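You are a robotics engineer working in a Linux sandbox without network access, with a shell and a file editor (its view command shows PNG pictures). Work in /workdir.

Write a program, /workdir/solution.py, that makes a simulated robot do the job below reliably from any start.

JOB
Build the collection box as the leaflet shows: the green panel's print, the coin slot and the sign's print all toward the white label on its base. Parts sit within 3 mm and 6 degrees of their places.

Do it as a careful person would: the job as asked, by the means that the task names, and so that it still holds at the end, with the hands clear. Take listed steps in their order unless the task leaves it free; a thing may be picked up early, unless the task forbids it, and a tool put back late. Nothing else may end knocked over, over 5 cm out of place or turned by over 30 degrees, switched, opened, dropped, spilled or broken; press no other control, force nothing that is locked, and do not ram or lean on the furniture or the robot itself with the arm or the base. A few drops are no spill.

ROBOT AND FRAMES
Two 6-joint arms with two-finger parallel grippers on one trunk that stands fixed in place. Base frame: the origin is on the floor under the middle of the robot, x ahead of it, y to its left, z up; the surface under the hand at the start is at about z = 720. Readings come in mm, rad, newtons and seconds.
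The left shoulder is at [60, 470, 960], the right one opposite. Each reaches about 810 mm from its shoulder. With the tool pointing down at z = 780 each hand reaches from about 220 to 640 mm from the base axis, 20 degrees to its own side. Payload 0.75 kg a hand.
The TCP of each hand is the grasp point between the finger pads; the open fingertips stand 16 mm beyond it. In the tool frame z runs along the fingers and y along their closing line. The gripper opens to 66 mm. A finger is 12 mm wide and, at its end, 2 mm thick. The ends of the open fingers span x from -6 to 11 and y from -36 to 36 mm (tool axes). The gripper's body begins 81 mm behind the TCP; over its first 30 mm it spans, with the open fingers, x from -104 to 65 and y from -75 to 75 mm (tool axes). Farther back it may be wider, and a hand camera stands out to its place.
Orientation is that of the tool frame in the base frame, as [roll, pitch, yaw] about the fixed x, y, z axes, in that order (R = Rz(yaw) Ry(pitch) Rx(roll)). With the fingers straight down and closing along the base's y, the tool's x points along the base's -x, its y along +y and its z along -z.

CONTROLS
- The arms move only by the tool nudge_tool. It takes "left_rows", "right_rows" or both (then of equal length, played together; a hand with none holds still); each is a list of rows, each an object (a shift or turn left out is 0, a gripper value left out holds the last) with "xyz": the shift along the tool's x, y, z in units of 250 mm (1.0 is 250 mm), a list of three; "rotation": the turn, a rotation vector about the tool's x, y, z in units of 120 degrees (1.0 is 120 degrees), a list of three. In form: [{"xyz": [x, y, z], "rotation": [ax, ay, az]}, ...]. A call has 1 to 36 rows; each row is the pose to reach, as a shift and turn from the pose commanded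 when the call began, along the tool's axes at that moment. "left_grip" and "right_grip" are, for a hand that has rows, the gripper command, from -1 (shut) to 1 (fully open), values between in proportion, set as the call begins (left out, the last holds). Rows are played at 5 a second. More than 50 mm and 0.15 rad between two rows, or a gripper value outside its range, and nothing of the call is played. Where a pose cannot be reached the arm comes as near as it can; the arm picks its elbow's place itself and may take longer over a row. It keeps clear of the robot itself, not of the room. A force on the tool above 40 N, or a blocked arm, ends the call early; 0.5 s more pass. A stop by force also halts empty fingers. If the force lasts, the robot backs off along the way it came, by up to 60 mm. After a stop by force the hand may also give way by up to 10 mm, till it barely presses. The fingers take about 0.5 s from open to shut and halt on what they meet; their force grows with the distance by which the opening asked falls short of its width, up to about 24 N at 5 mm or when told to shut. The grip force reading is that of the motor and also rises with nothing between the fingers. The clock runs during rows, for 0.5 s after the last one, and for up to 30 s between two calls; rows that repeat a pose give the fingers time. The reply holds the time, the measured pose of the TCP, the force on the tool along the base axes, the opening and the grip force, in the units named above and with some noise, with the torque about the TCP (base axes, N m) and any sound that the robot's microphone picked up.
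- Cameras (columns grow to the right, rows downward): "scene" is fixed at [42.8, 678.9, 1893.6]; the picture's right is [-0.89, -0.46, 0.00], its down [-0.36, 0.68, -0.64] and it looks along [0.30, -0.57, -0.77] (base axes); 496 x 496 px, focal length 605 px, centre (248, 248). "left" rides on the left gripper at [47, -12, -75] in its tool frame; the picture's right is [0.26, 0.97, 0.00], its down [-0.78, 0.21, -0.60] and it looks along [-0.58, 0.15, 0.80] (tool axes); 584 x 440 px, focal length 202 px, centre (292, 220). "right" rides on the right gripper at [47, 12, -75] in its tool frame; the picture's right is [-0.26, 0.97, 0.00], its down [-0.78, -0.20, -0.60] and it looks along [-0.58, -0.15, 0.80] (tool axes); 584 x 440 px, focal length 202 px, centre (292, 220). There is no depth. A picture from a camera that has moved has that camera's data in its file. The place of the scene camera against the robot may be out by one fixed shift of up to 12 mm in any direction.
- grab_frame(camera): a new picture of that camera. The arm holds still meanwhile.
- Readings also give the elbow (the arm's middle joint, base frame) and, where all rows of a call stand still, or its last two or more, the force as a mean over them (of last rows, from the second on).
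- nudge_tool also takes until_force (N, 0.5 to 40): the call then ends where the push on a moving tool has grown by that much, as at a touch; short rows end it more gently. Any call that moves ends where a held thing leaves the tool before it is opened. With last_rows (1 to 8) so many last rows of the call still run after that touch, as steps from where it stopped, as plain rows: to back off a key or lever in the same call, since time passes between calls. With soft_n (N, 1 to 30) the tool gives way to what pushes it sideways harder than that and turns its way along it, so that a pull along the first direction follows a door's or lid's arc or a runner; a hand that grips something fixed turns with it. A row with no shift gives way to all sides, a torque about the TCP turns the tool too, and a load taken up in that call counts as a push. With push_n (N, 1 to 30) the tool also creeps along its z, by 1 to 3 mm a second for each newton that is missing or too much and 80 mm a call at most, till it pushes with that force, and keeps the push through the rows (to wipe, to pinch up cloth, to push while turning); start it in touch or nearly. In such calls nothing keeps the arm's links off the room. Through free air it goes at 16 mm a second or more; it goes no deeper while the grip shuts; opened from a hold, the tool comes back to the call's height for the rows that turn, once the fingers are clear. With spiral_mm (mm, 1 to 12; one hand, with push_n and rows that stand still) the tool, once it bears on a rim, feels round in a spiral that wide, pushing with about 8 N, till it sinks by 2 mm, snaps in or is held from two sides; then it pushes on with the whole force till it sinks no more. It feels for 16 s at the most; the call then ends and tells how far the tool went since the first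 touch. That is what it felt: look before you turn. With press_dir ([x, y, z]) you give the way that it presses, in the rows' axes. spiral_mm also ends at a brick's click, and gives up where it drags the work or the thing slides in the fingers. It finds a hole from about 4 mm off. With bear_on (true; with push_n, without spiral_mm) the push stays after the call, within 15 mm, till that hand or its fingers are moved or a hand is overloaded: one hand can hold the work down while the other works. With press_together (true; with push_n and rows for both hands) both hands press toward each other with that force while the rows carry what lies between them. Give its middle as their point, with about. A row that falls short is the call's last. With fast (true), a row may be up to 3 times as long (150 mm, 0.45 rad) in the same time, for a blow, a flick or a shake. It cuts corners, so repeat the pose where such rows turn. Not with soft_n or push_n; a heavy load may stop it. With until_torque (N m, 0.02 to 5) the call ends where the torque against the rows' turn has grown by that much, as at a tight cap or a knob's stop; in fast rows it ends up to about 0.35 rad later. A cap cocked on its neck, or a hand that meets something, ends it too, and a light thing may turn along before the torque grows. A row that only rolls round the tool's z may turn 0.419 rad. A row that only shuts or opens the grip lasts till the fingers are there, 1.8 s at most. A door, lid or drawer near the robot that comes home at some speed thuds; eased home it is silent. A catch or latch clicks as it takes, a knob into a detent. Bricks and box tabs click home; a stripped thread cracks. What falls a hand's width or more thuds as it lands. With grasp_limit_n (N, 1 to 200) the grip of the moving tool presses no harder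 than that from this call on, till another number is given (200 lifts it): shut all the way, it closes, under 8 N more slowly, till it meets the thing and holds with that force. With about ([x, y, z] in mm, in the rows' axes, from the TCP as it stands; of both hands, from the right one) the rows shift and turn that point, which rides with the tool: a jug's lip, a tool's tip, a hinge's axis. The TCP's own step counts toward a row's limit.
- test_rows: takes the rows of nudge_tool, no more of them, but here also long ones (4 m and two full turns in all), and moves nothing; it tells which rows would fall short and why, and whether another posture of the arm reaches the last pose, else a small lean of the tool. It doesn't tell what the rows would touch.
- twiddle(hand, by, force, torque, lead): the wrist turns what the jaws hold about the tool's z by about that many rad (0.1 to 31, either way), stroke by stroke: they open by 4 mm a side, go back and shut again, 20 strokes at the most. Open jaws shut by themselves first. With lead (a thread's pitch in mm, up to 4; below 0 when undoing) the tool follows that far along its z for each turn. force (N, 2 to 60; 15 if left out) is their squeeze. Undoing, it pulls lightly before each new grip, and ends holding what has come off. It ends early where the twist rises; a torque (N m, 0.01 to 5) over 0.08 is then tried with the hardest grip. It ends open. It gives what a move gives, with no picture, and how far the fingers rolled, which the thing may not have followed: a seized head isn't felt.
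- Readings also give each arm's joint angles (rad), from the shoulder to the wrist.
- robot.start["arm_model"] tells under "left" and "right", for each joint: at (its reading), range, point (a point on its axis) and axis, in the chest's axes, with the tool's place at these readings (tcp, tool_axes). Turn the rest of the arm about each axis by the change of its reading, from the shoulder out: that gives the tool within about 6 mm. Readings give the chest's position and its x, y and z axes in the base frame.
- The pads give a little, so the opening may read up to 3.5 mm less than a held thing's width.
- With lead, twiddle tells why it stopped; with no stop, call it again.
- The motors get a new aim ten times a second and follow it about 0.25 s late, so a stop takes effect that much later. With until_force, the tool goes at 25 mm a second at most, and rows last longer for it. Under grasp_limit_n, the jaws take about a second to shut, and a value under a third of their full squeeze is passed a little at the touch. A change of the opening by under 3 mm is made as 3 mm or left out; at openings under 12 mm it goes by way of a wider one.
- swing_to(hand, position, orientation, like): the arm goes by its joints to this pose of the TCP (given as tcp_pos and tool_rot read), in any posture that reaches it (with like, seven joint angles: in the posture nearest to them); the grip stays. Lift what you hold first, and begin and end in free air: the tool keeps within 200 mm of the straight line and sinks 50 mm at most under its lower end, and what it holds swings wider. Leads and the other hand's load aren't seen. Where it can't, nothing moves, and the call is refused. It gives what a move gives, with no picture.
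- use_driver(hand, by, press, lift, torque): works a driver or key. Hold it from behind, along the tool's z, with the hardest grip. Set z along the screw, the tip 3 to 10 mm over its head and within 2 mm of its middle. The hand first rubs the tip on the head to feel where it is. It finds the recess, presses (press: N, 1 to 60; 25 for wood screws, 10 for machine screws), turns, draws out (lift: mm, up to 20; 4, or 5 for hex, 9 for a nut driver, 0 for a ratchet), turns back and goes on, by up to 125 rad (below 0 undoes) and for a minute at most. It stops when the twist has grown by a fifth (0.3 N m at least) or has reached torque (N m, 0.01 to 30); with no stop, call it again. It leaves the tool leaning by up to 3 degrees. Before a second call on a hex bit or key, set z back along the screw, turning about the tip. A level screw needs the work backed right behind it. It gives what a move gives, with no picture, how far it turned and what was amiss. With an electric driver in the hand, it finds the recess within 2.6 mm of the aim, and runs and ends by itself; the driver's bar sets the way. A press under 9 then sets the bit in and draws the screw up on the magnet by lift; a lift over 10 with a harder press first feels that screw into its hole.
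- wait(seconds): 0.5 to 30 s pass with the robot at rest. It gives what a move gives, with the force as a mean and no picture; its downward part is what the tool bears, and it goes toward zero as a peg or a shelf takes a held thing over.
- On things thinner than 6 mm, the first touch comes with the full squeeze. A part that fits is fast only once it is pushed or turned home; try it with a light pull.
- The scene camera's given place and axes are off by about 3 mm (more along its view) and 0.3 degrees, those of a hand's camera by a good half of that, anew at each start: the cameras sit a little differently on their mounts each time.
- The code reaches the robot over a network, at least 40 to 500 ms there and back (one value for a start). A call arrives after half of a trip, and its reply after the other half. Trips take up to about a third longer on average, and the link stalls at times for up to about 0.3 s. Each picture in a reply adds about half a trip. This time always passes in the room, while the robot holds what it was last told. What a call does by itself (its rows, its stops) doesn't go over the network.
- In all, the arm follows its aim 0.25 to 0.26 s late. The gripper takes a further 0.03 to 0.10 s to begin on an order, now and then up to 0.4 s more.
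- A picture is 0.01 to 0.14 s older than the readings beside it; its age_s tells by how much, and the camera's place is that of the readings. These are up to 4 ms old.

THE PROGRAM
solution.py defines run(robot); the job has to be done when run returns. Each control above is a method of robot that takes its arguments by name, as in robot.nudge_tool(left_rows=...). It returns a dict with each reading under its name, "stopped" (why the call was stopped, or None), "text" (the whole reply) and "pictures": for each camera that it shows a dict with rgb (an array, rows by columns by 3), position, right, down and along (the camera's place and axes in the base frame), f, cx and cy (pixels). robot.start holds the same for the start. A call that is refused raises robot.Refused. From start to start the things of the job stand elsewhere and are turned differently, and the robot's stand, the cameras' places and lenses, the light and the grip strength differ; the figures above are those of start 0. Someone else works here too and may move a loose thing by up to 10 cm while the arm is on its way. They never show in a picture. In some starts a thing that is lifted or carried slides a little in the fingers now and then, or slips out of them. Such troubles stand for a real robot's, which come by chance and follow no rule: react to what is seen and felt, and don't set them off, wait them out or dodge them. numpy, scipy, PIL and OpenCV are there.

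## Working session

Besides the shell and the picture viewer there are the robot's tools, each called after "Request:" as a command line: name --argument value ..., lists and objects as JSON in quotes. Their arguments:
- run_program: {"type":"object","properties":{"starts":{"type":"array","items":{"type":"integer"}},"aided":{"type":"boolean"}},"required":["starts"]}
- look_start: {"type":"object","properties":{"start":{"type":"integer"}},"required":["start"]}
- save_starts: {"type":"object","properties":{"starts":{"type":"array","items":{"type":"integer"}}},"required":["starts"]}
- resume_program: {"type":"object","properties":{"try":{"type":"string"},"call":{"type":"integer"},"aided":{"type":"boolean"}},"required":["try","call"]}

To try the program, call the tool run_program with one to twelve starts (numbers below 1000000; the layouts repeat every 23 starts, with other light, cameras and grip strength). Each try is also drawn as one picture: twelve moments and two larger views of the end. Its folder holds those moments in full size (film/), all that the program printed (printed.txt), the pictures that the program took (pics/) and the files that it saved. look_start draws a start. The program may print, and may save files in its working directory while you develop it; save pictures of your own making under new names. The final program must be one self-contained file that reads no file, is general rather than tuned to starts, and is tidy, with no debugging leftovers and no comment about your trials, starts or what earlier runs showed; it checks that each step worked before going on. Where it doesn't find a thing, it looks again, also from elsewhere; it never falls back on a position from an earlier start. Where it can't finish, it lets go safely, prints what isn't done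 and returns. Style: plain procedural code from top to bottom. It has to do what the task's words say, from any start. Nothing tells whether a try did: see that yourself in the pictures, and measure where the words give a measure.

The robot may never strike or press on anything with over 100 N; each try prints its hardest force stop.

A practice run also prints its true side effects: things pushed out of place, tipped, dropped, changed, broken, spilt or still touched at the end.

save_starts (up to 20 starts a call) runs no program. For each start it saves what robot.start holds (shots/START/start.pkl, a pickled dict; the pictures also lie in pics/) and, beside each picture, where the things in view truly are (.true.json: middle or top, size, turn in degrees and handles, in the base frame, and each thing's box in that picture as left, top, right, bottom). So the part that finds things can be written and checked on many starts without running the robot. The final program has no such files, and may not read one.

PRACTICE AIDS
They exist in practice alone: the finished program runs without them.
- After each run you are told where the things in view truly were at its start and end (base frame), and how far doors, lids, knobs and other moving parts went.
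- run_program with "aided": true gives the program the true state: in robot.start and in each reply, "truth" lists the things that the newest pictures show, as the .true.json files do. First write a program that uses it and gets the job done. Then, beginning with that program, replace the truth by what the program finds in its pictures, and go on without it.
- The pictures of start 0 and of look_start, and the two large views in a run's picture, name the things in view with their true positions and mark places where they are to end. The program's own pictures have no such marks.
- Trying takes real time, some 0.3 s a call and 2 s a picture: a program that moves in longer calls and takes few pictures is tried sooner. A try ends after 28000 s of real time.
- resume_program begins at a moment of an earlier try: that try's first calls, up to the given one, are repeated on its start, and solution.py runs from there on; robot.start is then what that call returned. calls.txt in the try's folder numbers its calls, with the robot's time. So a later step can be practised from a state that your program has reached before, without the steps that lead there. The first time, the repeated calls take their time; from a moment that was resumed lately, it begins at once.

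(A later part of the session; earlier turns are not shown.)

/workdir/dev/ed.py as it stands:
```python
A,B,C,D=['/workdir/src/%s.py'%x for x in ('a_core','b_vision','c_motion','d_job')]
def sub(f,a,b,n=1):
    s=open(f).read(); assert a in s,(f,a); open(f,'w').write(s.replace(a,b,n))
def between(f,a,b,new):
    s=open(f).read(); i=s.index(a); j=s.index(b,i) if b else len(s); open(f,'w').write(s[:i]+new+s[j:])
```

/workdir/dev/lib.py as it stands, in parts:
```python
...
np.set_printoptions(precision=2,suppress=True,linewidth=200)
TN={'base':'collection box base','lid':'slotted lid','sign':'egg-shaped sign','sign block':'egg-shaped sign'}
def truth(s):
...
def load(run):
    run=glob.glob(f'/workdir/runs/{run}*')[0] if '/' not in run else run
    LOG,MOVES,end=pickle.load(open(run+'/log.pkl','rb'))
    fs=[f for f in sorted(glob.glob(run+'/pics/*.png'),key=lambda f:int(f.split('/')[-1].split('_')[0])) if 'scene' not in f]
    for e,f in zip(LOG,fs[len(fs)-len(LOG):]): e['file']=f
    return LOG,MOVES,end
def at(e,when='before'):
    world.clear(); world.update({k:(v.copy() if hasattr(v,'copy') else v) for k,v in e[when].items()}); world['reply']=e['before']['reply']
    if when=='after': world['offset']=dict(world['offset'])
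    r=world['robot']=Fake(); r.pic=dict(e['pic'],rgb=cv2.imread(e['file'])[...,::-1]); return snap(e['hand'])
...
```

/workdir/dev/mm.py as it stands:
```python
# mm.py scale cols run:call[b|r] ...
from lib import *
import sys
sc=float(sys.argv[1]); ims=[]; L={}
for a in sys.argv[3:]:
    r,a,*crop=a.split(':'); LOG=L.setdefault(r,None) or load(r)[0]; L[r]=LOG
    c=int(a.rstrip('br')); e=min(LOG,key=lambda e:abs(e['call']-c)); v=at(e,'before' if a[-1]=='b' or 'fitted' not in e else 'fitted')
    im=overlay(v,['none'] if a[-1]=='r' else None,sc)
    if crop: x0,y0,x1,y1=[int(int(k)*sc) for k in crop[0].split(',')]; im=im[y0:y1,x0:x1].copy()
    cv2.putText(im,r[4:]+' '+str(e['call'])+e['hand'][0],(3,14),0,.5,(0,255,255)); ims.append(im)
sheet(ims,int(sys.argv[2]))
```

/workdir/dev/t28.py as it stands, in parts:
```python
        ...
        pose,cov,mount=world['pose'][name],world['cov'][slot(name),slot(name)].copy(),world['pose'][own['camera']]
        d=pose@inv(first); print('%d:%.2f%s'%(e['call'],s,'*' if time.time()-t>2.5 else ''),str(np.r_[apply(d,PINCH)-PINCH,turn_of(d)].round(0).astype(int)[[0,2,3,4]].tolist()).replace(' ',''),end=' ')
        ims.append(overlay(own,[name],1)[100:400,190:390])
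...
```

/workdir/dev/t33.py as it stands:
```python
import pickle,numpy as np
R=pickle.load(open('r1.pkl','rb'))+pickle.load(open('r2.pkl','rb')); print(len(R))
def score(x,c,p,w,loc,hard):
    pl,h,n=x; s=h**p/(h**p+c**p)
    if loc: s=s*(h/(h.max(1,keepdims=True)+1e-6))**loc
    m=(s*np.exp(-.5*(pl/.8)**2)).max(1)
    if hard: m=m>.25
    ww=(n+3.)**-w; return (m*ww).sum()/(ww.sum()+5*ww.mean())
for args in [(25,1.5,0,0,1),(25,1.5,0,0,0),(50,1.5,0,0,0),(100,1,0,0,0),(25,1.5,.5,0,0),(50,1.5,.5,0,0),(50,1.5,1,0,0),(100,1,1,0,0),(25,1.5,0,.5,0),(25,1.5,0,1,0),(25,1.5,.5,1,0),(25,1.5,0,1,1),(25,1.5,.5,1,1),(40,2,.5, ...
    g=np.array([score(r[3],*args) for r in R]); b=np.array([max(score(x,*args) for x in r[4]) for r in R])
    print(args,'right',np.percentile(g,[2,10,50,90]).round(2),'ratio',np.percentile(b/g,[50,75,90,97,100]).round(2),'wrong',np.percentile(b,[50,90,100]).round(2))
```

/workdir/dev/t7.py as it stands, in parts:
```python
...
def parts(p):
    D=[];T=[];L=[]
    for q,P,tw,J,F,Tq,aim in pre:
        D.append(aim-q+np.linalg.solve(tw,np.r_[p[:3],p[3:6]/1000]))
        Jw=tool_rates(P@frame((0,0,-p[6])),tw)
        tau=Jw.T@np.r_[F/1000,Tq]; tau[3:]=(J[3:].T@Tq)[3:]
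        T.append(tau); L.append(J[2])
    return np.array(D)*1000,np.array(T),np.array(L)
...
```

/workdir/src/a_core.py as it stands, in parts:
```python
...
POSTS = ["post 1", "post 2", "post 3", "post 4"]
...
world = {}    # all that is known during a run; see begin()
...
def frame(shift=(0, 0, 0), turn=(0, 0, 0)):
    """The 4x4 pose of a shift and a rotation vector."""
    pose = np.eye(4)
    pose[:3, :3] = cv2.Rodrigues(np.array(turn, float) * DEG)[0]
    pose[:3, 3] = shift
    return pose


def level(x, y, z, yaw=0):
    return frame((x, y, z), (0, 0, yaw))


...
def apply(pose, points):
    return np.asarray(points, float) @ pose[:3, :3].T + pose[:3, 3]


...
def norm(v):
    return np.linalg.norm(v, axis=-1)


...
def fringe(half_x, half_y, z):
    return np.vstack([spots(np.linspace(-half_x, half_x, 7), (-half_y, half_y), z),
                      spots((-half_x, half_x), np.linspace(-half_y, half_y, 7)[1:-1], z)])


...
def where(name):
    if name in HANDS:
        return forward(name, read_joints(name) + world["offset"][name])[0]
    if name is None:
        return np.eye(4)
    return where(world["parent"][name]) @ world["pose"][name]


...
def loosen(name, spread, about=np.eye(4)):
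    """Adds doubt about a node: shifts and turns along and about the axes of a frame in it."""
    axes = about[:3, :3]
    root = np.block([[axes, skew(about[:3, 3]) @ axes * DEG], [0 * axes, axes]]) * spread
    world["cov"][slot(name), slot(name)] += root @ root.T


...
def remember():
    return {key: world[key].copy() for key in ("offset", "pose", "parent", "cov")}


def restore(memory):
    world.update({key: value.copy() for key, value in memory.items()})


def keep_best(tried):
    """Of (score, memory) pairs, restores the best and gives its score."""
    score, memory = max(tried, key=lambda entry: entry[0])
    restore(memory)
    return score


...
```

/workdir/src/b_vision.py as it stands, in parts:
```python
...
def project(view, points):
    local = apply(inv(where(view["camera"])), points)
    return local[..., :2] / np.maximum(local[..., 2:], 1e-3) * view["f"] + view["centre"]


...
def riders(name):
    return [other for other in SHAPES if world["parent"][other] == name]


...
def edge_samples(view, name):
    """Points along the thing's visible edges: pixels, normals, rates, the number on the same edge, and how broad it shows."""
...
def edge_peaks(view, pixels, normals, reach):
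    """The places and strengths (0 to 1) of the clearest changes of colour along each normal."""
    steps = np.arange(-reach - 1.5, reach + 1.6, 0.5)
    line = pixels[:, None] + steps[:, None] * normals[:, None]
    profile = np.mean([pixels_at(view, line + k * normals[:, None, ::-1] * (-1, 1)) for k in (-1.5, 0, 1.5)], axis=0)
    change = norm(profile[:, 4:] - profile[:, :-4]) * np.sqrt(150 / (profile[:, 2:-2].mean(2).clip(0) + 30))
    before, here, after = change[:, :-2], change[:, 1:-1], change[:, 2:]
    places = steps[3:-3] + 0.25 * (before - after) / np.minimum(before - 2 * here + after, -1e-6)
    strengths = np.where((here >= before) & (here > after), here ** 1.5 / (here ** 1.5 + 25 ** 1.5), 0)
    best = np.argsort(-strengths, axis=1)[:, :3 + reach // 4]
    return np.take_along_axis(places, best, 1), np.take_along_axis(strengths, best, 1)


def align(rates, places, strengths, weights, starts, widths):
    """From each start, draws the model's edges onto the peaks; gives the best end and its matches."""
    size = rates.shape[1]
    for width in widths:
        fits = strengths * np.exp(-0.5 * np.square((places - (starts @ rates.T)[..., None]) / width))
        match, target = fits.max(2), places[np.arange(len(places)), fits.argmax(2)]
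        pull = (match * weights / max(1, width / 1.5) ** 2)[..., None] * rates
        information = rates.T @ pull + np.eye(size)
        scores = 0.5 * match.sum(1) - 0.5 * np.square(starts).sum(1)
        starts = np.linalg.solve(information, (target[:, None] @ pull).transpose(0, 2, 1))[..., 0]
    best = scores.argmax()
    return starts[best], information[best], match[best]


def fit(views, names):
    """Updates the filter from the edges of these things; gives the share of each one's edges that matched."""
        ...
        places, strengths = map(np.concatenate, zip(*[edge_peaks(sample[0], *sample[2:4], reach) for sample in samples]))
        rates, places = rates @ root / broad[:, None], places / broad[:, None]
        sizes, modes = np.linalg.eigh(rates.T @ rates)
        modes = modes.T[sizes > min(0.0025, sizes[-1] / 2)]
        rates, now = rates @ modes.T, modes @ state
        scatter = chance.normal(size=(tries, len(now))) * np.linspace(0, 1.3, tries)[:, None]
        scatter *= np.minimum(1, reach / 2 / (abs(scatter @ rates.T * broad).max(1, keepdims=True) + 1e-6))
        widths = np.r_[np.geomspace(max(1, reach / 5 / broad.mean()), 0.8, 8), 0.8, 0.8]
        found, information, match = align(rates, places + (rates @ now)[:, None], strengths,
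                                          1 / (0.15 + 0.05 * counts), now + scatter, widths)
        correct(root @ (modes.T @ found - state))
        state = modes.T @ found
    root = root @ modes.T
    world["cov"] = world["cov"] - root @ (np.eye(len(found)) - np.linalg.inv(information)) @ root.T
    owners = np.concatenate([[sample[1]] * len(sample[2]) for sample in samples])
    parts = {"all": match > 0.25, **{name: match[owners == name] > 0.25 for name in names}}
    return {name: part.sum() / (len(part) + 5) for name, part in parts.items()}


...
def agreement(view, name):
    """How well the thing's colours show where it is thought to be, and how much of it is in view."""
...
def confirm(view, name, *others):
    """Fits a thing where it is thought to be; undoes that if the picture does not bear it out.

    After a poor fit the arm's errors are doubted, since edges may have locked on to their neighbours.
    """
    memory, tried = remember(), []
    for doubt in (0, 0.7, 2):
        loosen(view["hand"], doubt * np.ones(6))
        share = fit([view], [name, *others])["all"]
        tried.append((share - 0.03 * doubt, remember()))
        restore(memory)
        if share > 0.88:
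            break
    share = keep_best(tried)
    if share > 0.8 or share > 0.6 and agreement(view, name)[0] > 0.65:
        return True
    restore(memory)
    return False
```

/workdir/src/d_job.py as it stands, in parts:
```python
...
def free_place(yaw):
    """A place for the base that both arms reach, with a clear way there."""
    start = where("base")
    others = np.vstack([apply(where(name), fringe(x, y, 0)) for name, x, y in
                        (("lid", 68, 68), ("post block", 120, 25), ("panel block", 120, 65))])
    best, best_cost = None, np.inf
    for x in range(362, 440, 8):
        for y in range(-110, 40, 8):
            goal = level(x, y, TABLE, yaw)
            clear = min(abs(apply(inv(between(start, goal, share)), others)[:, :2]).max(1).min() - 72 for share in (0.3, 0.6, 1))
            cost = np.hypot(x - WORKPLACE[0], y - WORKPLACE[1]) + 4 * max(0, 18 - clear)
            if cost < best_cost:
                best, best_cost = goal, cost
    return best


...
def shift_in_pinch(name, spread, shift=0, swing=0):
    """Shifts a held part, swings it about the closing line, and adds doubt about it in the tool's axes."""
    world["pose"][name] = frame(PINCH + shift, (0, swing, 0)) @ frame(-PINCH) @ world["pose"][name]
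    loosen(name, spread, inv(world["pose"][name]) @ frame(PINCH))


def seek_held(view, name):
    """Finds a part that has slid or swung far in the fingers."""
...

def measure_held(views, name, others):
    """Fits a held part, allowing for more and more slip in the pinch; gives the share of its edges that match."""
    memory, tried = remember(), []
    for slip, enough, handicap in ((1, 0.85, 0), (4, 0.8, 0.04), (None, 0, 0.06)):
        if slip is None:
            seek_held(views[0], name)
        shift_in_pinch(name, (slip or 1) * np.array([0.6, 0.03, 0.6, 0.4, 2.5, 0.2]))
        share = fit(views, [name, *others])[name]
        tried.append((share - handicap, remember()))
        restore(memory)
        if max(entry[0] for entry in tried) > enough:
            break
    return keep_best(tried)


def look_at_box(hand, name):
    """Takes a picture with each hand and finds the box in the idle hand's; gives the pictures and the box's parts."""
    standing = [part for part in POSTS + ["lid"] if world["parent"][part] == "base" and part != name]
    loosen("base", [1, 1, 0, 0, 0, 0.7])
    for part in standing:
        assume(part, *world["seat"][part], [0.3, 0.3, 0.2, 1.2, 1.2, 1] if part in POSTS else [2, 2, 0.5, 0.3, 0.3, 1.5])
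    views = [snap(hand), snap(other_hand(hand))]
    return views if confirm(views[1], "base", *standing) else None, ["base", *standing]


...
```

```bash
cd /workdir/dev; cat >> t33.py <<'E'
V=[(25,1.5,0,0,1),(25,1.5,0,0,0),(50,1.5,.5,0,0),(50,1.5,1,0,0),(25,1.5,.5,1,0),(50,1.5,1,1,0)]
for r in R:
    q=[max(score(x,*a) for x in r[4])/score(r[3],*a) for a in V]
    if max(q)>.85: print(r[:3],len(r[3][0]),'%.2f'%score(r[3],*V[0]),np.round(q,2))
E
python3 t33.py | tail -n +17
```

```text
('017_start104', 38, 'left') 121 0.85 [1.02 1.   1.09 1.17 1.08 1.2 ]
('017_start104', 56, 'left') 121 0.87 [1.03 1.02 1.1  1.17 1.09 1.2 ]
('017_start104', 59, 'left') 122 0.84 [1.07 1.02 1.1  1.18 1.09 1.21]
('017_start104', 64, 'left') 86 0.80 [1.07 1.03 1.1  1.16 1.09 1.19]
('018_start104', 58, 'left') 122 0.83 [1.07 1.03 1.11 1.2  1.1  1.22]
('018_start104', 66, 'left') 92 0.81 [1.02 0.99 0.94 0.9  0.96 0.89]
('018_start104', 40, 'left') 118 0.90 [0.87 0.8  0.76 0.74 0.75 0.7 ]
('018_start104', 61, 'left') 122 0.83 [1.07 0.98 1.06 1.13 1.05 1.16]
('018_start108', 144, 'right') 221 0.90 [0.94 0.98 0.94 0.9  0.94 0.89]
('017_start114', 139, 'right') 256 0.89 [0.91 0.95 0.9  0.85 0.9  0.87]
('017_start114', 143, 'right') 288 0.84 [0.97 0.96 0.88 0.74 0.86 0.75]
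('018_start200', 60, 'right') 98 0.95 [0.9  0.86 0.88 0.9  0.89 0.93]
('018_start200', 234, 'right') 181 0.86 [0.8  0.73 0.79 0.86 0.77 0.84]
('018_start200', 312, 'left') 162 0.93 [0.95 0.92 0.89 0.86 0.89 0.85]
('018_start201', 436, 'right') 206 0.87 [0.9  0.92 0.82 0.78 0.81 0.75]
('018_start201', 93, 'right') 127 0.96 [1.   0.99 0.98 0.98 0.97 0.97]
('018_start201', 526, 'left') 107 0.96 [0.93 0.84 0.8  0.79 0.75 0.73]
('018_start202', 59, 'left') 81 0.92 [0.94 0.85 0.84 0.82 0.84 0.82]
('018_start205', 60, 'right') 96 0.93 [0.91 0.88 0.85 0.85 0.85 0.81]
('018_start205', 137, 'right') 220 0.93 [0.88 0.9  0.81 0.76 0.81 0.74]
('017_start122', 31, 'right') 155 0.97 [0.96 0.97 0.9  0.87 0.9  0.85]
('017_start122', 233, 'right') 358 0.98 [0.91 0.91 0.82 0.72 0.82 0.72]
```

```bash
cd /workdir/dev; cat > t33b.py <<'E'
exec(open('t33.py').read().split('for args in')[0])
V=[(25,1.5,0,0,1),(25,1.5,1,0,1),(35,1.5,1,0,1),(35,2,1,0,1),(50,1.5,1,0,1),(25,1.5,1,0,0),(35,1.5,1,0,0),(50,1.5,1,0,0)]
A=[r for r in R if '104' in r[0] and r[1] not in (40,66)]; Z=[r for r in R if r not in A] if 0 else [r for r in R if '104' not in r[0] or r[1] in (40,66)]
for a in V:
    g=np.array([score(r[3],*a) for r in Z]); b=np.array([max(score(x,*a) for x in r[4]) for r in Z])
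    print(a,'right',np.percentile(g,[2,10,50,90]).round(2),'ratio',np.percentile(b/g,[50,75,90,97]).round(2),'wrong',np.percentile(b,[50,90,100]).round(2),'104 wrong',np.round([score(r[3],*a) for r in A],2)[:4],'right',np.round([max(score(x,*a) for x in r[4]) for r in A],2)[:4])
E
python3 t33b.py
```

```text
91
(25, 1.5, 0, 0, 1) right [0.83 0.86 0.91 0.96] ratio [0.74 0.8  0.91 0.97] wrong [0.67 0.84 0.96] 104 wrong [0.85 0.87 0.84 0.8 ] right [0.87 0.89 0.9  0.86]
(25, 1.5, 1, 0, 1) right [0.81 0.85 0.91 0.96] ratio [0.72 0.77 0.86 0.93] wrong [0.65 0.77 0.96] 104 wrong [0.79 0.82 0.77 0.73] right [0.87 0.9  0.93 0.86]
(35, 1.5, 1, 0, 1) right [0.78 0.82 0.88 0.95] ratio [0.68 0.74 0.84 0.91] wrong [0.59 0.74 0.96] 104 wrong [0.75 0.77 0.75 0.71] right [0.86 0.88 0.91 0.86]
(35, 2, 1, 0, 1) right [0.78 0.81 0.88 0.95] ratio [0.66 0.73 0.83 0.9 ] wrong [0.58 0.73 0.96] 104 wrong [0.74 0.77 0.74 0.71] right [0.86 0.9  0.93 0.86]
(50, 1.5, 1, 0, 1) right [0.74 0.79 0.87 0.92] ratio [0.63 0.72 0.83 0.9 ] wrong [0.52 0.7  0.96] 104 wrong [0.71 0.74 0.69 0.65] right [0.84 0.88 0.91 0.83]
(25, 1.5, 1, 0, 0) right [0.58 0.62 0.69 0.76] ratio [0.64 0.72 0.84 0.9 ] wrong [0.44 0.58 0.81] 104 wrong [0.56 0.57 0.57 0.52] right [0.63 0.63 0.64 0.59]
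(35, 1.5, 1, 0, 0) right [0.53 0.57 0.63 0.72] ratio [0.62 0.7  0.84 0.9 ] wrong [0.4  0.53 0.77] 104 wrong [0.52 0.52 0.52 0.47] right [0.59 0.59 0.6  0.54]
(50, 1.5, 1, 0, 0) right [0.46 0.49 0.56 0.66] ratio [0.6  0.68 0.84 0.9 ] wrong [0.34 0.48 0.71] 104 wrong [0.46 0.46 0.47 0.41] right [0.54 0.54 0.55 0.48]
```

```bash
cd /workdir/dev; awk '$1>=355 && $1<=409' ../runs/018_start108/trace.txt | cut -c1-150 | sed 's/  */ /g' | grep -v "fit l [0-9.]* lid=[0-9.()]*$" | head -30; python3 mm.py 1 3 018_start108:375 018_start108:376 018_start108:408 018_start200:415 018_start200:416 018_start202:392 
```

```text
357 640 fit r 0.88 base=0.88(3.7)
357 640 fit r 0.89 base=0.89(3.7)
357 640 lid grip [ -0.76 3.8 41.36 0. 165. 0. ] [0.33, 0.65, 0.38, 0.4]
369 660 gap 21.40
372 665 in hand [ 0.75 -0.09 0.88 -0.32 -0.55 -0.04]
373 665 fit r 0.89 base=0.89(0.1)
376 670 fit r 0.78 base=0.82(0.3) p1=0.12(0.5) p2=0.79(0.7) p3=0.54(0.4) p4=0.79(0.4)
376 670 fit r 0.78 base=0.84(0.5) p1=0.12(0.7) p2=0.76(0.6) p3=0.54(0.5) p4=0.78(0.7)
376 670 fit r 0.78 base=0.82(0.5) p1=0.12(0.7) p2=0.79(1.0) p3=0.54(0.5) p4=0.79(0.6) col 0.34/1.0
376 670 !unseen 21.40
377 670 fit r 0.85 base=0.85(0.1)
377 670 fit r 0.85 base=0.85(0.2)
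377 670 fit r 0.86 base=0.86(0.2)
380 673 fit r 0.76 base=0.82(0.4) p1=0.07(0.5) p2=0.70(0.8) p3=0.53(0.6) p4=0.79(0.7)
380 673 fit r 0.81 base=0.84(0.4) p1=0.12(0.3) p2=0.71(0.2) p3=0.69(0.7) p4=0.81(0.4)
380 673 fit r 0.82 base=0.86(0.4) p1=0.12(0.3) p2=0.72(0.2) p3=0.69(0.9) p4=0.81(0.8) col 0.25/1.0
380 673 !unseen 21.40
381 673 fit r 0.82 base=0.82(0.1)
381 673 fit r 0.82 base=0.82(0.2)
381 673 fit r 0.81 base=0.81(0.3)
384 676 fit r 0.77 base=0.84(0.2) p1=0.07(0.5) p2=0.69(0.3) p3=0.54(0.7) p4=0.79(0.3)
384 676 fit r 0.81 base=0.84(0.4) p1=0.07(0.6) p2=0.72(0.3) p3=0.69(0.7) p4=0.80(0.4)
384 676 fit r 0.80 base=0.84(0.6) p1=0.06(0.7) p2=0.71(0.5) p3=0.69(0.7) p4=0.81(0.8) col 0.26/1.0
384 676 !unseen 21.40
385 676 fit r 0.81 base=0.81(0.0)
385 676 fit r 0.81 base=0.81(0.2)
385 676 fit r 0.83 base=0.83(0.3)
388 679 fit r 0.77 base=0.85(0.3) p1=0.06(0.5) p2=0.72(0.4) p3=0.50(0.5) p4=0.84(0.5)
388 679 fit r 0.76 base=0.84(0.8) p1=0.06(0.9) p2=0.70(0.7) p3=0.51(0.8) p4=0.81(0.9)
388 679 fit r 0.76 base=0.84(0.9) p1=0.06(0.9) p2=0.71(0.8) p3=0.51(0.9) p4=0.81(1.1) col 0.31/1.0
```

View /workdir/dev/m.png

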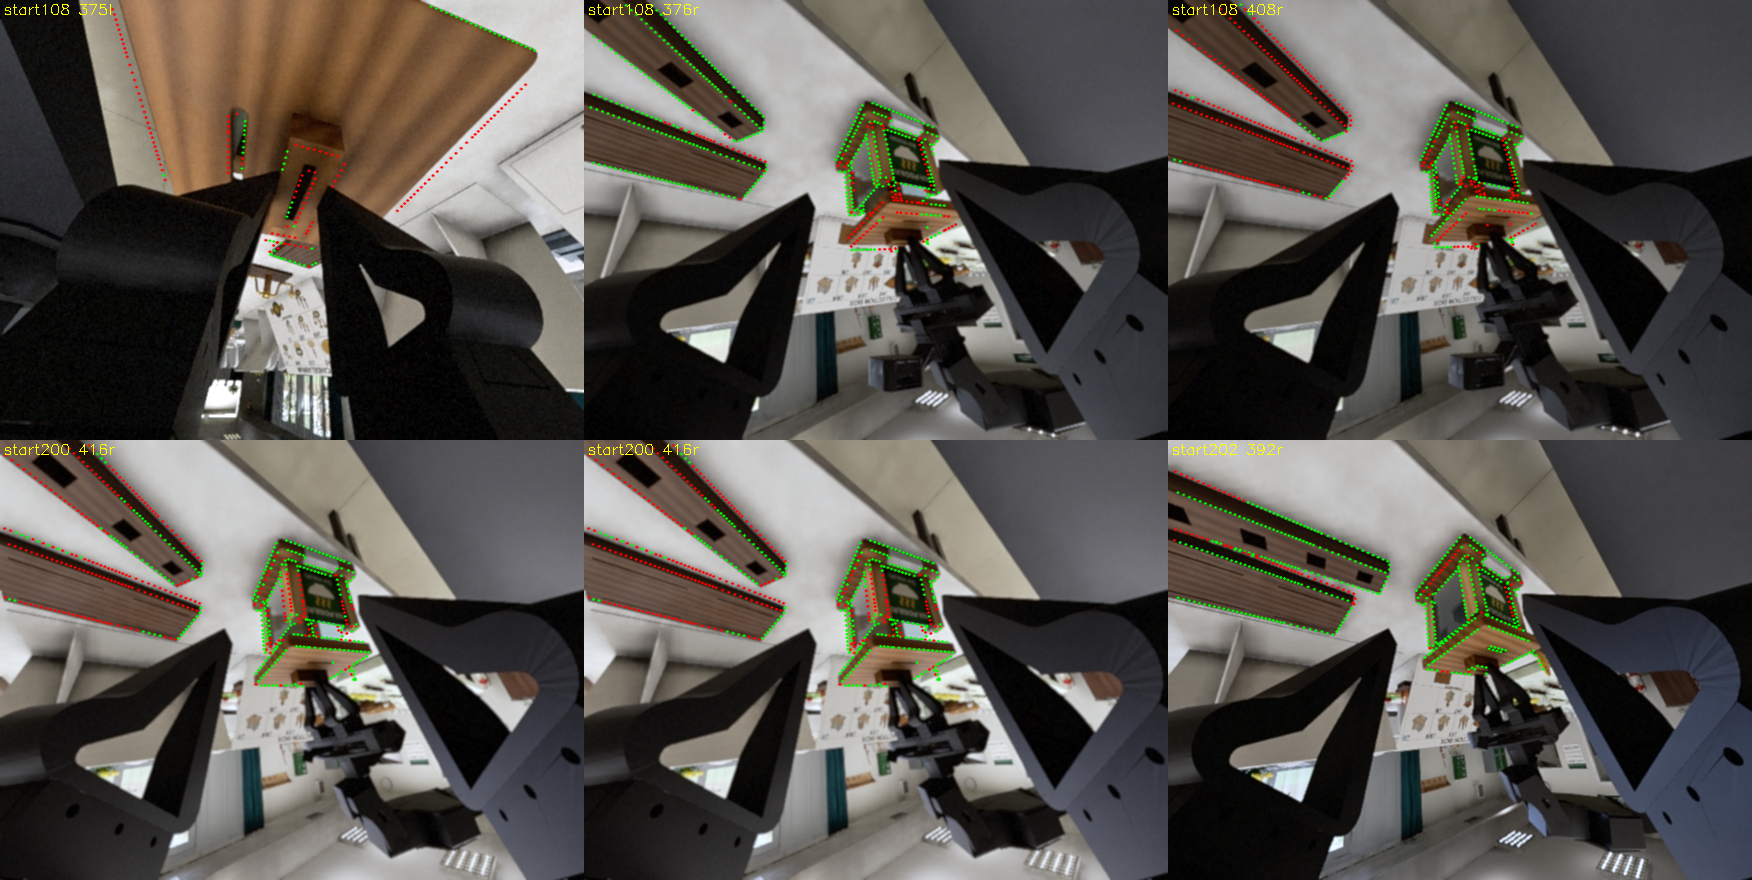

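```bash
cd /workdir/dev; cat > e.py <<'E'
from ed import *
sub(B,'here ** 1.5 / (here ** 1.5 + 25 ** 1.5)','here ** 2 / (here ** 2 + 28 ** 2)')
sub(B,'scores = 0.5 * match.sum(1) - 0.5','scores = 0.3 * match @ weights - 0.5')
sub(B,'''        found, information, match = align(rates, places + (rates @ now)[:, None], strengths,
                                          1 / (0.15 + 0.05 * counts), now + scatter, widths)
''','''        weights = 20 / (3 + counts)    # a long edge counts little more than a short one
        found, information, match = align(rates, places + (rates @ now)[:, None], strengths, weights, now + scatter, widths)
''')
sub(B,'''    parts = {"all": match > 0.25, **{name: match[owners == name] > 0.25 for name in names}}
    return {name: part.sum() / (len(part) + 5) for name, part in parts.items()}
''','''    parts = {"all": weights, **{name: weights * (owners == name) for name in names}}
    return {name: part @ (match > 0.25) / (part.sum() + 10) for name, part in parts.items()}
''')
E
python3 e.py; cat > t34.py <<'E'
# confirm statistics: right views against views with the thing displaced
from lib import *
import sys
rng=np.random.default_rng(0); R=[]
def best(v,names):
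    mem,tried=remember(),[]
    for d in (0,.7,2):
        loosen(v['hand'],d*np.ones(6)); s=fit([v],names)['all']; tried.append((s-.02*d,remember())); restore(mem)
        if s>.86: break
    s=keep_best(tried); n=sum((20/(3+edge_samples(v,k)[3])).sum() for k in names)
    return s,agreement(v,names[0])[0],n
for run in sys.argv[2:]:
    LOG=load(run)[0]
    for i,e in enumerate(LOG):
        fs=[f for f in e['fits'] if f[0] in ('base','post block','panel block','sign block','lid')]
        if not fs or e['call']<13 or rng.random()<.55 or (i+1<len(LOG) and LOG[i+1]['call']==e['call']+1 and LOG[i+1]['hand']!=e['hand']): continue
        v=at(e); names=fs[0]
        if world['parent'][names[0]] is not None: continue
        if names==['base']: names=['base']+[p for p in POSTS+['lid'] if world['parent'][p]=='base']
        mem=remember(); r=best(v,names); p=where(names[0]); restore(mem)
        a=rng.uniform(0,7); d=rng.uniform(20,70); world['pose'][names[0]]=frame((d*np.cos(a),d*np.sin(a),0))@world['pose'][names[0]]@level(0,0,0,rng.normal()*8)
        c0=None; w=best(v,names); q=project(v,apply(where(names[0]),fringe(30,30,20))); restore(mem); best(v,names); off=np.median(norm(q-project(v,apply(where(names[0]),fringe(30,30,20)))))
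        R.append((run[4:],e['call'],e['hand'],names,len(riders(names[0])),r,w,off))
pickle.dump(R,open(sys.argv[1],'wb'))
E
export OMP_NUM_THREADS=1; (python3 t34.py r1.pkl 018_start101 018_start108 018_start117 017_start114 017_start104 & python3 t34.py r2.pkl 018_start200 018_start201 018_start203 018_start205 018_start202; wait)
cat > t35.py <<'E'
import pickle,numpy as np,collections
R=pickle.load(open('r1.pkl','rb'))+pickle.load(open('r2.pkl','rb')); G=collections.defaultdict(list)
for r in R: G[r[3][0]+(' +%d'%(0 if r[4]==0 else 1 if r[4]<5 else 5) if r[3][0]=='base' else ' +p'*(len(r[3])>1))].append(r)
for k,g in sorted(G.items()):
    a=np.array([r[5] for r in g]); w=np.array([r[6] for r in g if r[7]>4])
    print(k.ljust(15),len(g),'right',np.percentile(a[:,0],[0,3,10,50]).round(2),'col',np.percentile(a[:,1],[3,10,50]).round(2),'n',np.percentile(a[:,2],[3,50]).round(),'| wrong',np.percentile(w[:,0],[50,90,97,100]).round(2),'col',np.percentile(w[:,1],[50,90]).round(2))
print([(r[0],r[1],r[3][0],np.round(r[5],2).tolist()) for r in R if r[5][0]<.66][:25])
print([(r[0],r[1],r[3][0],np.round(r[6],2).tolist()) for r in R if r[6][0]>.6 and r[7]>4][:25])
E
python3 t35.py
```

```text
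base +0         47 right [0.27 0.47 0.8  0.95] col [0.57 0.85 0.92] n [156. 242.] | wrong [0.39 0.54 0.58 0.95] col [0.35 0.56]
base +1         183 right [0.72 0.78 0.81 0.9 ] col [0.81 0.84 0.9 ] n [197. 365.] | wrong [0.45 0.55 0.6  0.62] col [0.25 0.5 ]
base +5         232 right [0.63 0.71 0.79 0.86] col [0.28 0.46 0.76] n [260. 388.] | wrong [0.45 0.56 0.61 0.64] col [0.23 0.45]
lid             14 right [0.91 0.91 0.93 0.94] col [0.91 0.92 0.97] n [197. 211.] | wrong [0.25 0.33 0.39 0.42] col [0.36 0.46]
panel block     20 right [0.79 0.81 0.84 0.88] col [0.87 0.93 0.96] n [52. 73.] | wrong [0.43 0.58 0.66 0.67] col [0.27 0.72]
panel block +p  48 right [0.73 0.78 0.84 0.9 ] col [0.81 0.92 0.97] n [112. 132.] | wrong [0.28 0.51 0.62 0.64] col [0.37 0.69]
post block      36 right [0.82 0.82 0.82 0.84] col [0.88 0.92 0.97] n [46. 57.] | wrong [0.39 0.58 0.63 0.73] col [0.29 0.4 ]
post block +p   61 right [0.65 0.65 0.68 0.93] col [0.5  0.55 0.91] n [169. 206.] | wrong [0.27 0.44 0.53 0.57] col [0.27 0.58]
sign block      5 right [0.78 0.78 0.78 0.83] col [0.82 0.84 0.89] n [60. 73.] | wrong [0.19 0.44 0.51 0.54] col [0.46 0.63]
sign block +p   8 right [0.78 0.79 0.83 0.94] col [0.78 0.8  0.87] n [273. 285.] | wrong [0.31 0.38 0.4  0.41] col [0.53 0.77]
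[('start108', 429, 'base', [0.63, 0.25, 436.12]), ('start108', 430, 'base', [0.64, 0.24, 434.78]), ('start108', 433, 'base', [0.63, 0.21, 439.94]), ('start108', 434, 'base', [0.65, 0.21, 434.14]), ('start117', 73, 'post block', [0.66, 0.99, 196.59]), ('start104', 14, 'base', [0.32, 0.56, 280.5]), ('start104', 41, 'post block', [0.65, 0.88, 189.49]), ('start200', 38, 'post block', [0.65, 1.0, 204.01]), ('start203', 14, 'base', [0.27, 0.22, 245.29]), ('start202', 72, 'post block', [0.65, 0.99, 195.9])]
[('start101', 387, 'panel block', [0.64, 0.36, 136.0]), ('start101', 541, 'base', [0.61, 0.31, 360.4]), ('start108', 70, 'base', [0.61, 0.4, 260.66]), ('start108', 76, 'post block', [0.73, 0.27, 74.64]), ('start117', 333, 'base', [0.64, 0.65, 262.4]), ('start117', 516, 'base', [0.61, 0.33, 369.33]), ('start114', 177, 'base', [0.62, 0.5, 458.34]), ('start200', 250, 'panel block', [0.63, 0.89, 136.65]), ('start201', 115, 'base', [0.62, 0.71, 145.47]), ('start201', 504, 'base', [0.63, 0.23, 392.41]), ('start201', 508, 'base', [0.61, 0.26, 385.3]), ('start203', 14, 'base', [0.95, 0.94, 286.53]), ('start203', 123, 'post block', [0.62, 0.31, 48.9]), ('start203', 285, 'base', [0.63, 0.47, 461.87]), ('start205', 372, 'panel block', [0.64, 0.3, 101.62]), ('start202', 102, 'base', [0.6, 0.54, 291.47]), ('start202', 112, 'base', [0.6, 0.33, 310.34]), ('start202', 193, 'panel block', [0.67, 0.37, 72.78]), ('start202', 366, 'base', [0.62, 0.26, 339.86])]
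```

```bash
cd /workdir/dev; cat > e.py <<'E'
from ed import *
sub(B,'''        tried.append((share - 0.03 * doubt, remember()))
        restore(memory)
        if share > 0.88:
            break
    share = keep_best(tried)
    if share > 0.8 or share > 0.6 and agreement(view, name)[0] > 0.65:
''','''        tried.append((share - 0.02 * doubt, remember()))
        restore(memory)
        if share > 0.88:
            break
    share = keep_best(tried)
    if share > 0.68 or share > 0.58 and agreement(view, name)[0] > 0.75:
''')
between(D,'def measure_held(','def look_at_box(','''def fit_held(views, name, others, slip, doubt, handicap):
    """Tries a fit of a held part, with doubt about its slip and the arms; gives its worth and its result."""
    memory = remember()
    shift_in_pinch(name, slip * np.array([0.6, 0.03, 0.6, 0.4, 2.5, 0.2]))
    for view in views:
        loosen(view["hand"], doubt * np.ones(6))
    shares, result = fit(views, [name, *others]), remember()
    restore(memory)
    return (shares[name] + shares["all"]) / 2 - handicap, result


def measure_held(views, name, others):
    """Fits a held part, allowing for more slip if the fit is poor; gives the share of the edges that match."""
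    tried = [fit_held(views, name, others, 1, 0, 0)]
    if tried[0][0] < 0.86:
        tried += [fit_held(views, name, others, 4, 0, 0.03), fit_held(views, name, others, 1, 0.8, 0.03)]
    if max(worth for worth, _ in tried) < 0.78:
        seek_held(views[0], name)
        tried.append(fit_held(views, name, others, 2, 0, 0.05))
    return keep_best(tried)


''')
E
python3 e.py;  export OMP_NUM_THREADS=1; sed -i 's/time.time()-t>2.5/time.time()-t>3/' t28.py; (python3 t28.py 017_start101:180:190 017_start108:0:75 017_start117:80:102 018_start108:60:400 018_start205:150:430 018_start117:190:225 > a.txt &  python3 t28.py 017_start114 018_start201:200:530 > b.txt; wait); cat a.txt b.txt | sed 's/\[0,0,0,0\]//g; s/ [0-9]*:0\./ /g'
```

```text
017_start101
  post 4 86* [-2,31,-1,4] 95 [-1,30,0,3] 
017_start108
  post 1 86 [0,0,-2,0] 89 [0,1,-1,0] 93 [0,1,0,0] 92 [0,1,0,0] 92 [0,1,0,1] 89 [0,1,0,1] 92 [0,1,0,1] 
017_start117
  post 2 90* [0,9,0,0] 89 [0,9,0,0] 90 [0,9,0,0] 
018_start108
  post 1 86  
  post 2 87 [0,1,0,1] 91 [1,3,0,1] 85 [1,3,0,1] 82 [1,3,0,1] 87 [1,3,0,1] 
  post 3 82  90 [0,1,0,0] 88 [0,1,0,0] 90 [0,1,0,0] 86 [0,1,0,0] 
  post 4 86  88  83  87  81  
  back panel 86 [-2,2,0,0] 84 [-2,3,0,0] 90 [-2,3,0,0] 83 [-2,3,0,0] 88 [-2,3,0,0] 89 [-2,3,0,0] 
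  first pane 83 [0,-2,1,-1] 87 [-1,-1,0,0] 87 [-1,-1,0,0] 86 [0,-1,0,0] 91 [0,-1,0,0] 91 [0,-1,0,-1] 
  second pane 88  86 [0,-1,0,0] 87 [0,-1,0,0] 90  90  88 [0,0,0,-1] 
  front panel 86  90 [0,-1,0,-1] 86 [0,-1,0,-1] 88 [0,-1,0,-1] 81 [0,0,0,1] 81 [0,0,0,1] 
  lid 86 [0,-1,0,-1] 88 [1,2,0,0] 85 [1,2,0,0] 87 [0,2,0,0] 86 [0,2,0,0] 86 [0,2,0,0] 86 [0,2,0,0] 
018_start205
  post 4 86* [0,23,-1,6] 91 [0,23,0,5] 91 [0,23,0,5] 88 [0,23,0,6] 89 [0,23,-1,6] 88 [0,23,-1,6] 89 [0,23,0,5] 85 [-1,23,0,4] 85 [-1,23,0,4] 
  back panel 87 [0,1,0,1] 87 [1,0,0,2] 87 [1,0,0,1] 86 [1,0,0,1] 82 [1,0,1,5] 83 [1,-1,0,8] 85 [1,-1,0,8] 84 [1,0,0,8] 77* [1,-1,0,8] 81 [1,-1,0,9] 82 [1,-1,0,8] 88 [1,0,0,10] 
  first pane 81 [0,0,0,-1] 84 [-1,1,0,-2] 84 [-1,2,0,-1] 81 [-2,2,0,-3] 85 [-2,2,0,-2] 90 [-2,2,-1,-1] 
  second pane 84 [0,-1,0,0] 87 [0,2,0,-1] 86 [-1,2,0,-1] 85 [-1,2,0,-1] 84 [0,3,0,1] 86 [0,3,0,-1] 
  front panel 88  82 [0,-1,0,0] 85 [0,-1,0,0] 84 [-1,-1,0,-1] 82 [-1,-2,1,-1] 77* [-1,-1,0,-1] 
  lid 36 [0,0,0,-7] 
018_start117
  post 4 81* [-1,16,0,6] 90 [0,15,0,5] 87 [0,16,0,6] 87 [0,16,-1,6] 89 [0,16,-2,8] 
017_start114
  post 1 94  95  93  96  92  
  post 2 95 [0,0,-1,0] 94 [0,0,-1,0] 93 [0,0,-1,0] 94 [0,0,-1,0] 92 [0,0,-1,0] 
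  post 3 93 [0,0,-1,0] 93 [0,0,-1,0] 92 [0,0,-1,0] 90 [1,1,0,1] 91 [1,1,0,1] 
  post 4 94 [-1,0,1,0] 93 [-1,0,1,0] 93 [-1,0,1,0] 88 [0,0,1,0] 87 [0,0,1,0] 
  back panel 91 [0,-1,0,0] 91 [0,-1,0,0] 91 [0,-2,0,0] 90 [0,-1,0,0] 91  86 [0,0,0,-1] 
  first pane 90 [1,0,0,-1] 87  86 [1,1,0,0] 89 [0,2,0,-1] 88 [1,2,0,0] 90 [1,2,0,-1] 
  second pane 88 [0,0,0,-1] 90  89  91 [1,0,0,0] 91 [1,0,0,0] 88 [1,0,0,1] 
  front panel 89 [-1,0,0,0] 89 [-1,0,0,-1] 89 [-2,0,0,-1] 87 [-2,0,0,0] 90 [-1,-1,0,0] 87 [-1,-1,0,0] 78 [-1,-1,0,-6] 
  lid 90  91  90  92  94  92  
  sign 90 [0,0,0,-1] 92 [0,-1,0,1] 94 [-1,-1,1,1] 93 [-1,0,1,2] 93 [-1,-1,1,1] 95 [-1,-1,1,3] 
018_start201
  post 3 93 [0,5,-1,1] 93 [0,5,-1,1] 93 [0,5,0,1] 93 [0,5,0,0] 90 [0,5,0,0] 
  post 4 94 [0,1,0,1] 94 [0,1,0,0] 92 [0,2,0,1] 92 [0,2,0,1] 93 [0,2,0,1] 
  back panel 91 [0,-1,0,0] 85 [-1,2,0,-1] 89 [-1,2,0,0] 88 [-2,3,0,-1] 90 [-1,3,0,0] 87 [-1,2,0,1] 
  first pane 89 [0,-1,2,-1] 88 [0,1,0,-1] 90 [0,1,0,0] 91 [0,1,0,0] 90 [0,2,0,0] 90 [0,1,0,-3] 
  second pane 91 [0,0,0,-1] 86 [1,0,0,0] 84 [0,0,0,1] 85 [1,0,0,0] 84  84 [0,0,0,3] 
  front panel 79 [0,1,0,0] 82 [0,2,0,0] 85 [0,3,0,0] 86 [0,2,0,0] 87 [0,2,0,-1] 81 [0,2,0,-2] 
  lid 91  88  90  90  91  92 [0,0,0,-1] 
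  sign 94 [0,-1,1,1] 90 [-3,4,1,-2] 88 [-3,6,1,-3] 86 [-3,6,1,-4] 90 [-3,6,1,-4] 94 [-4,7,1,-4] 
```

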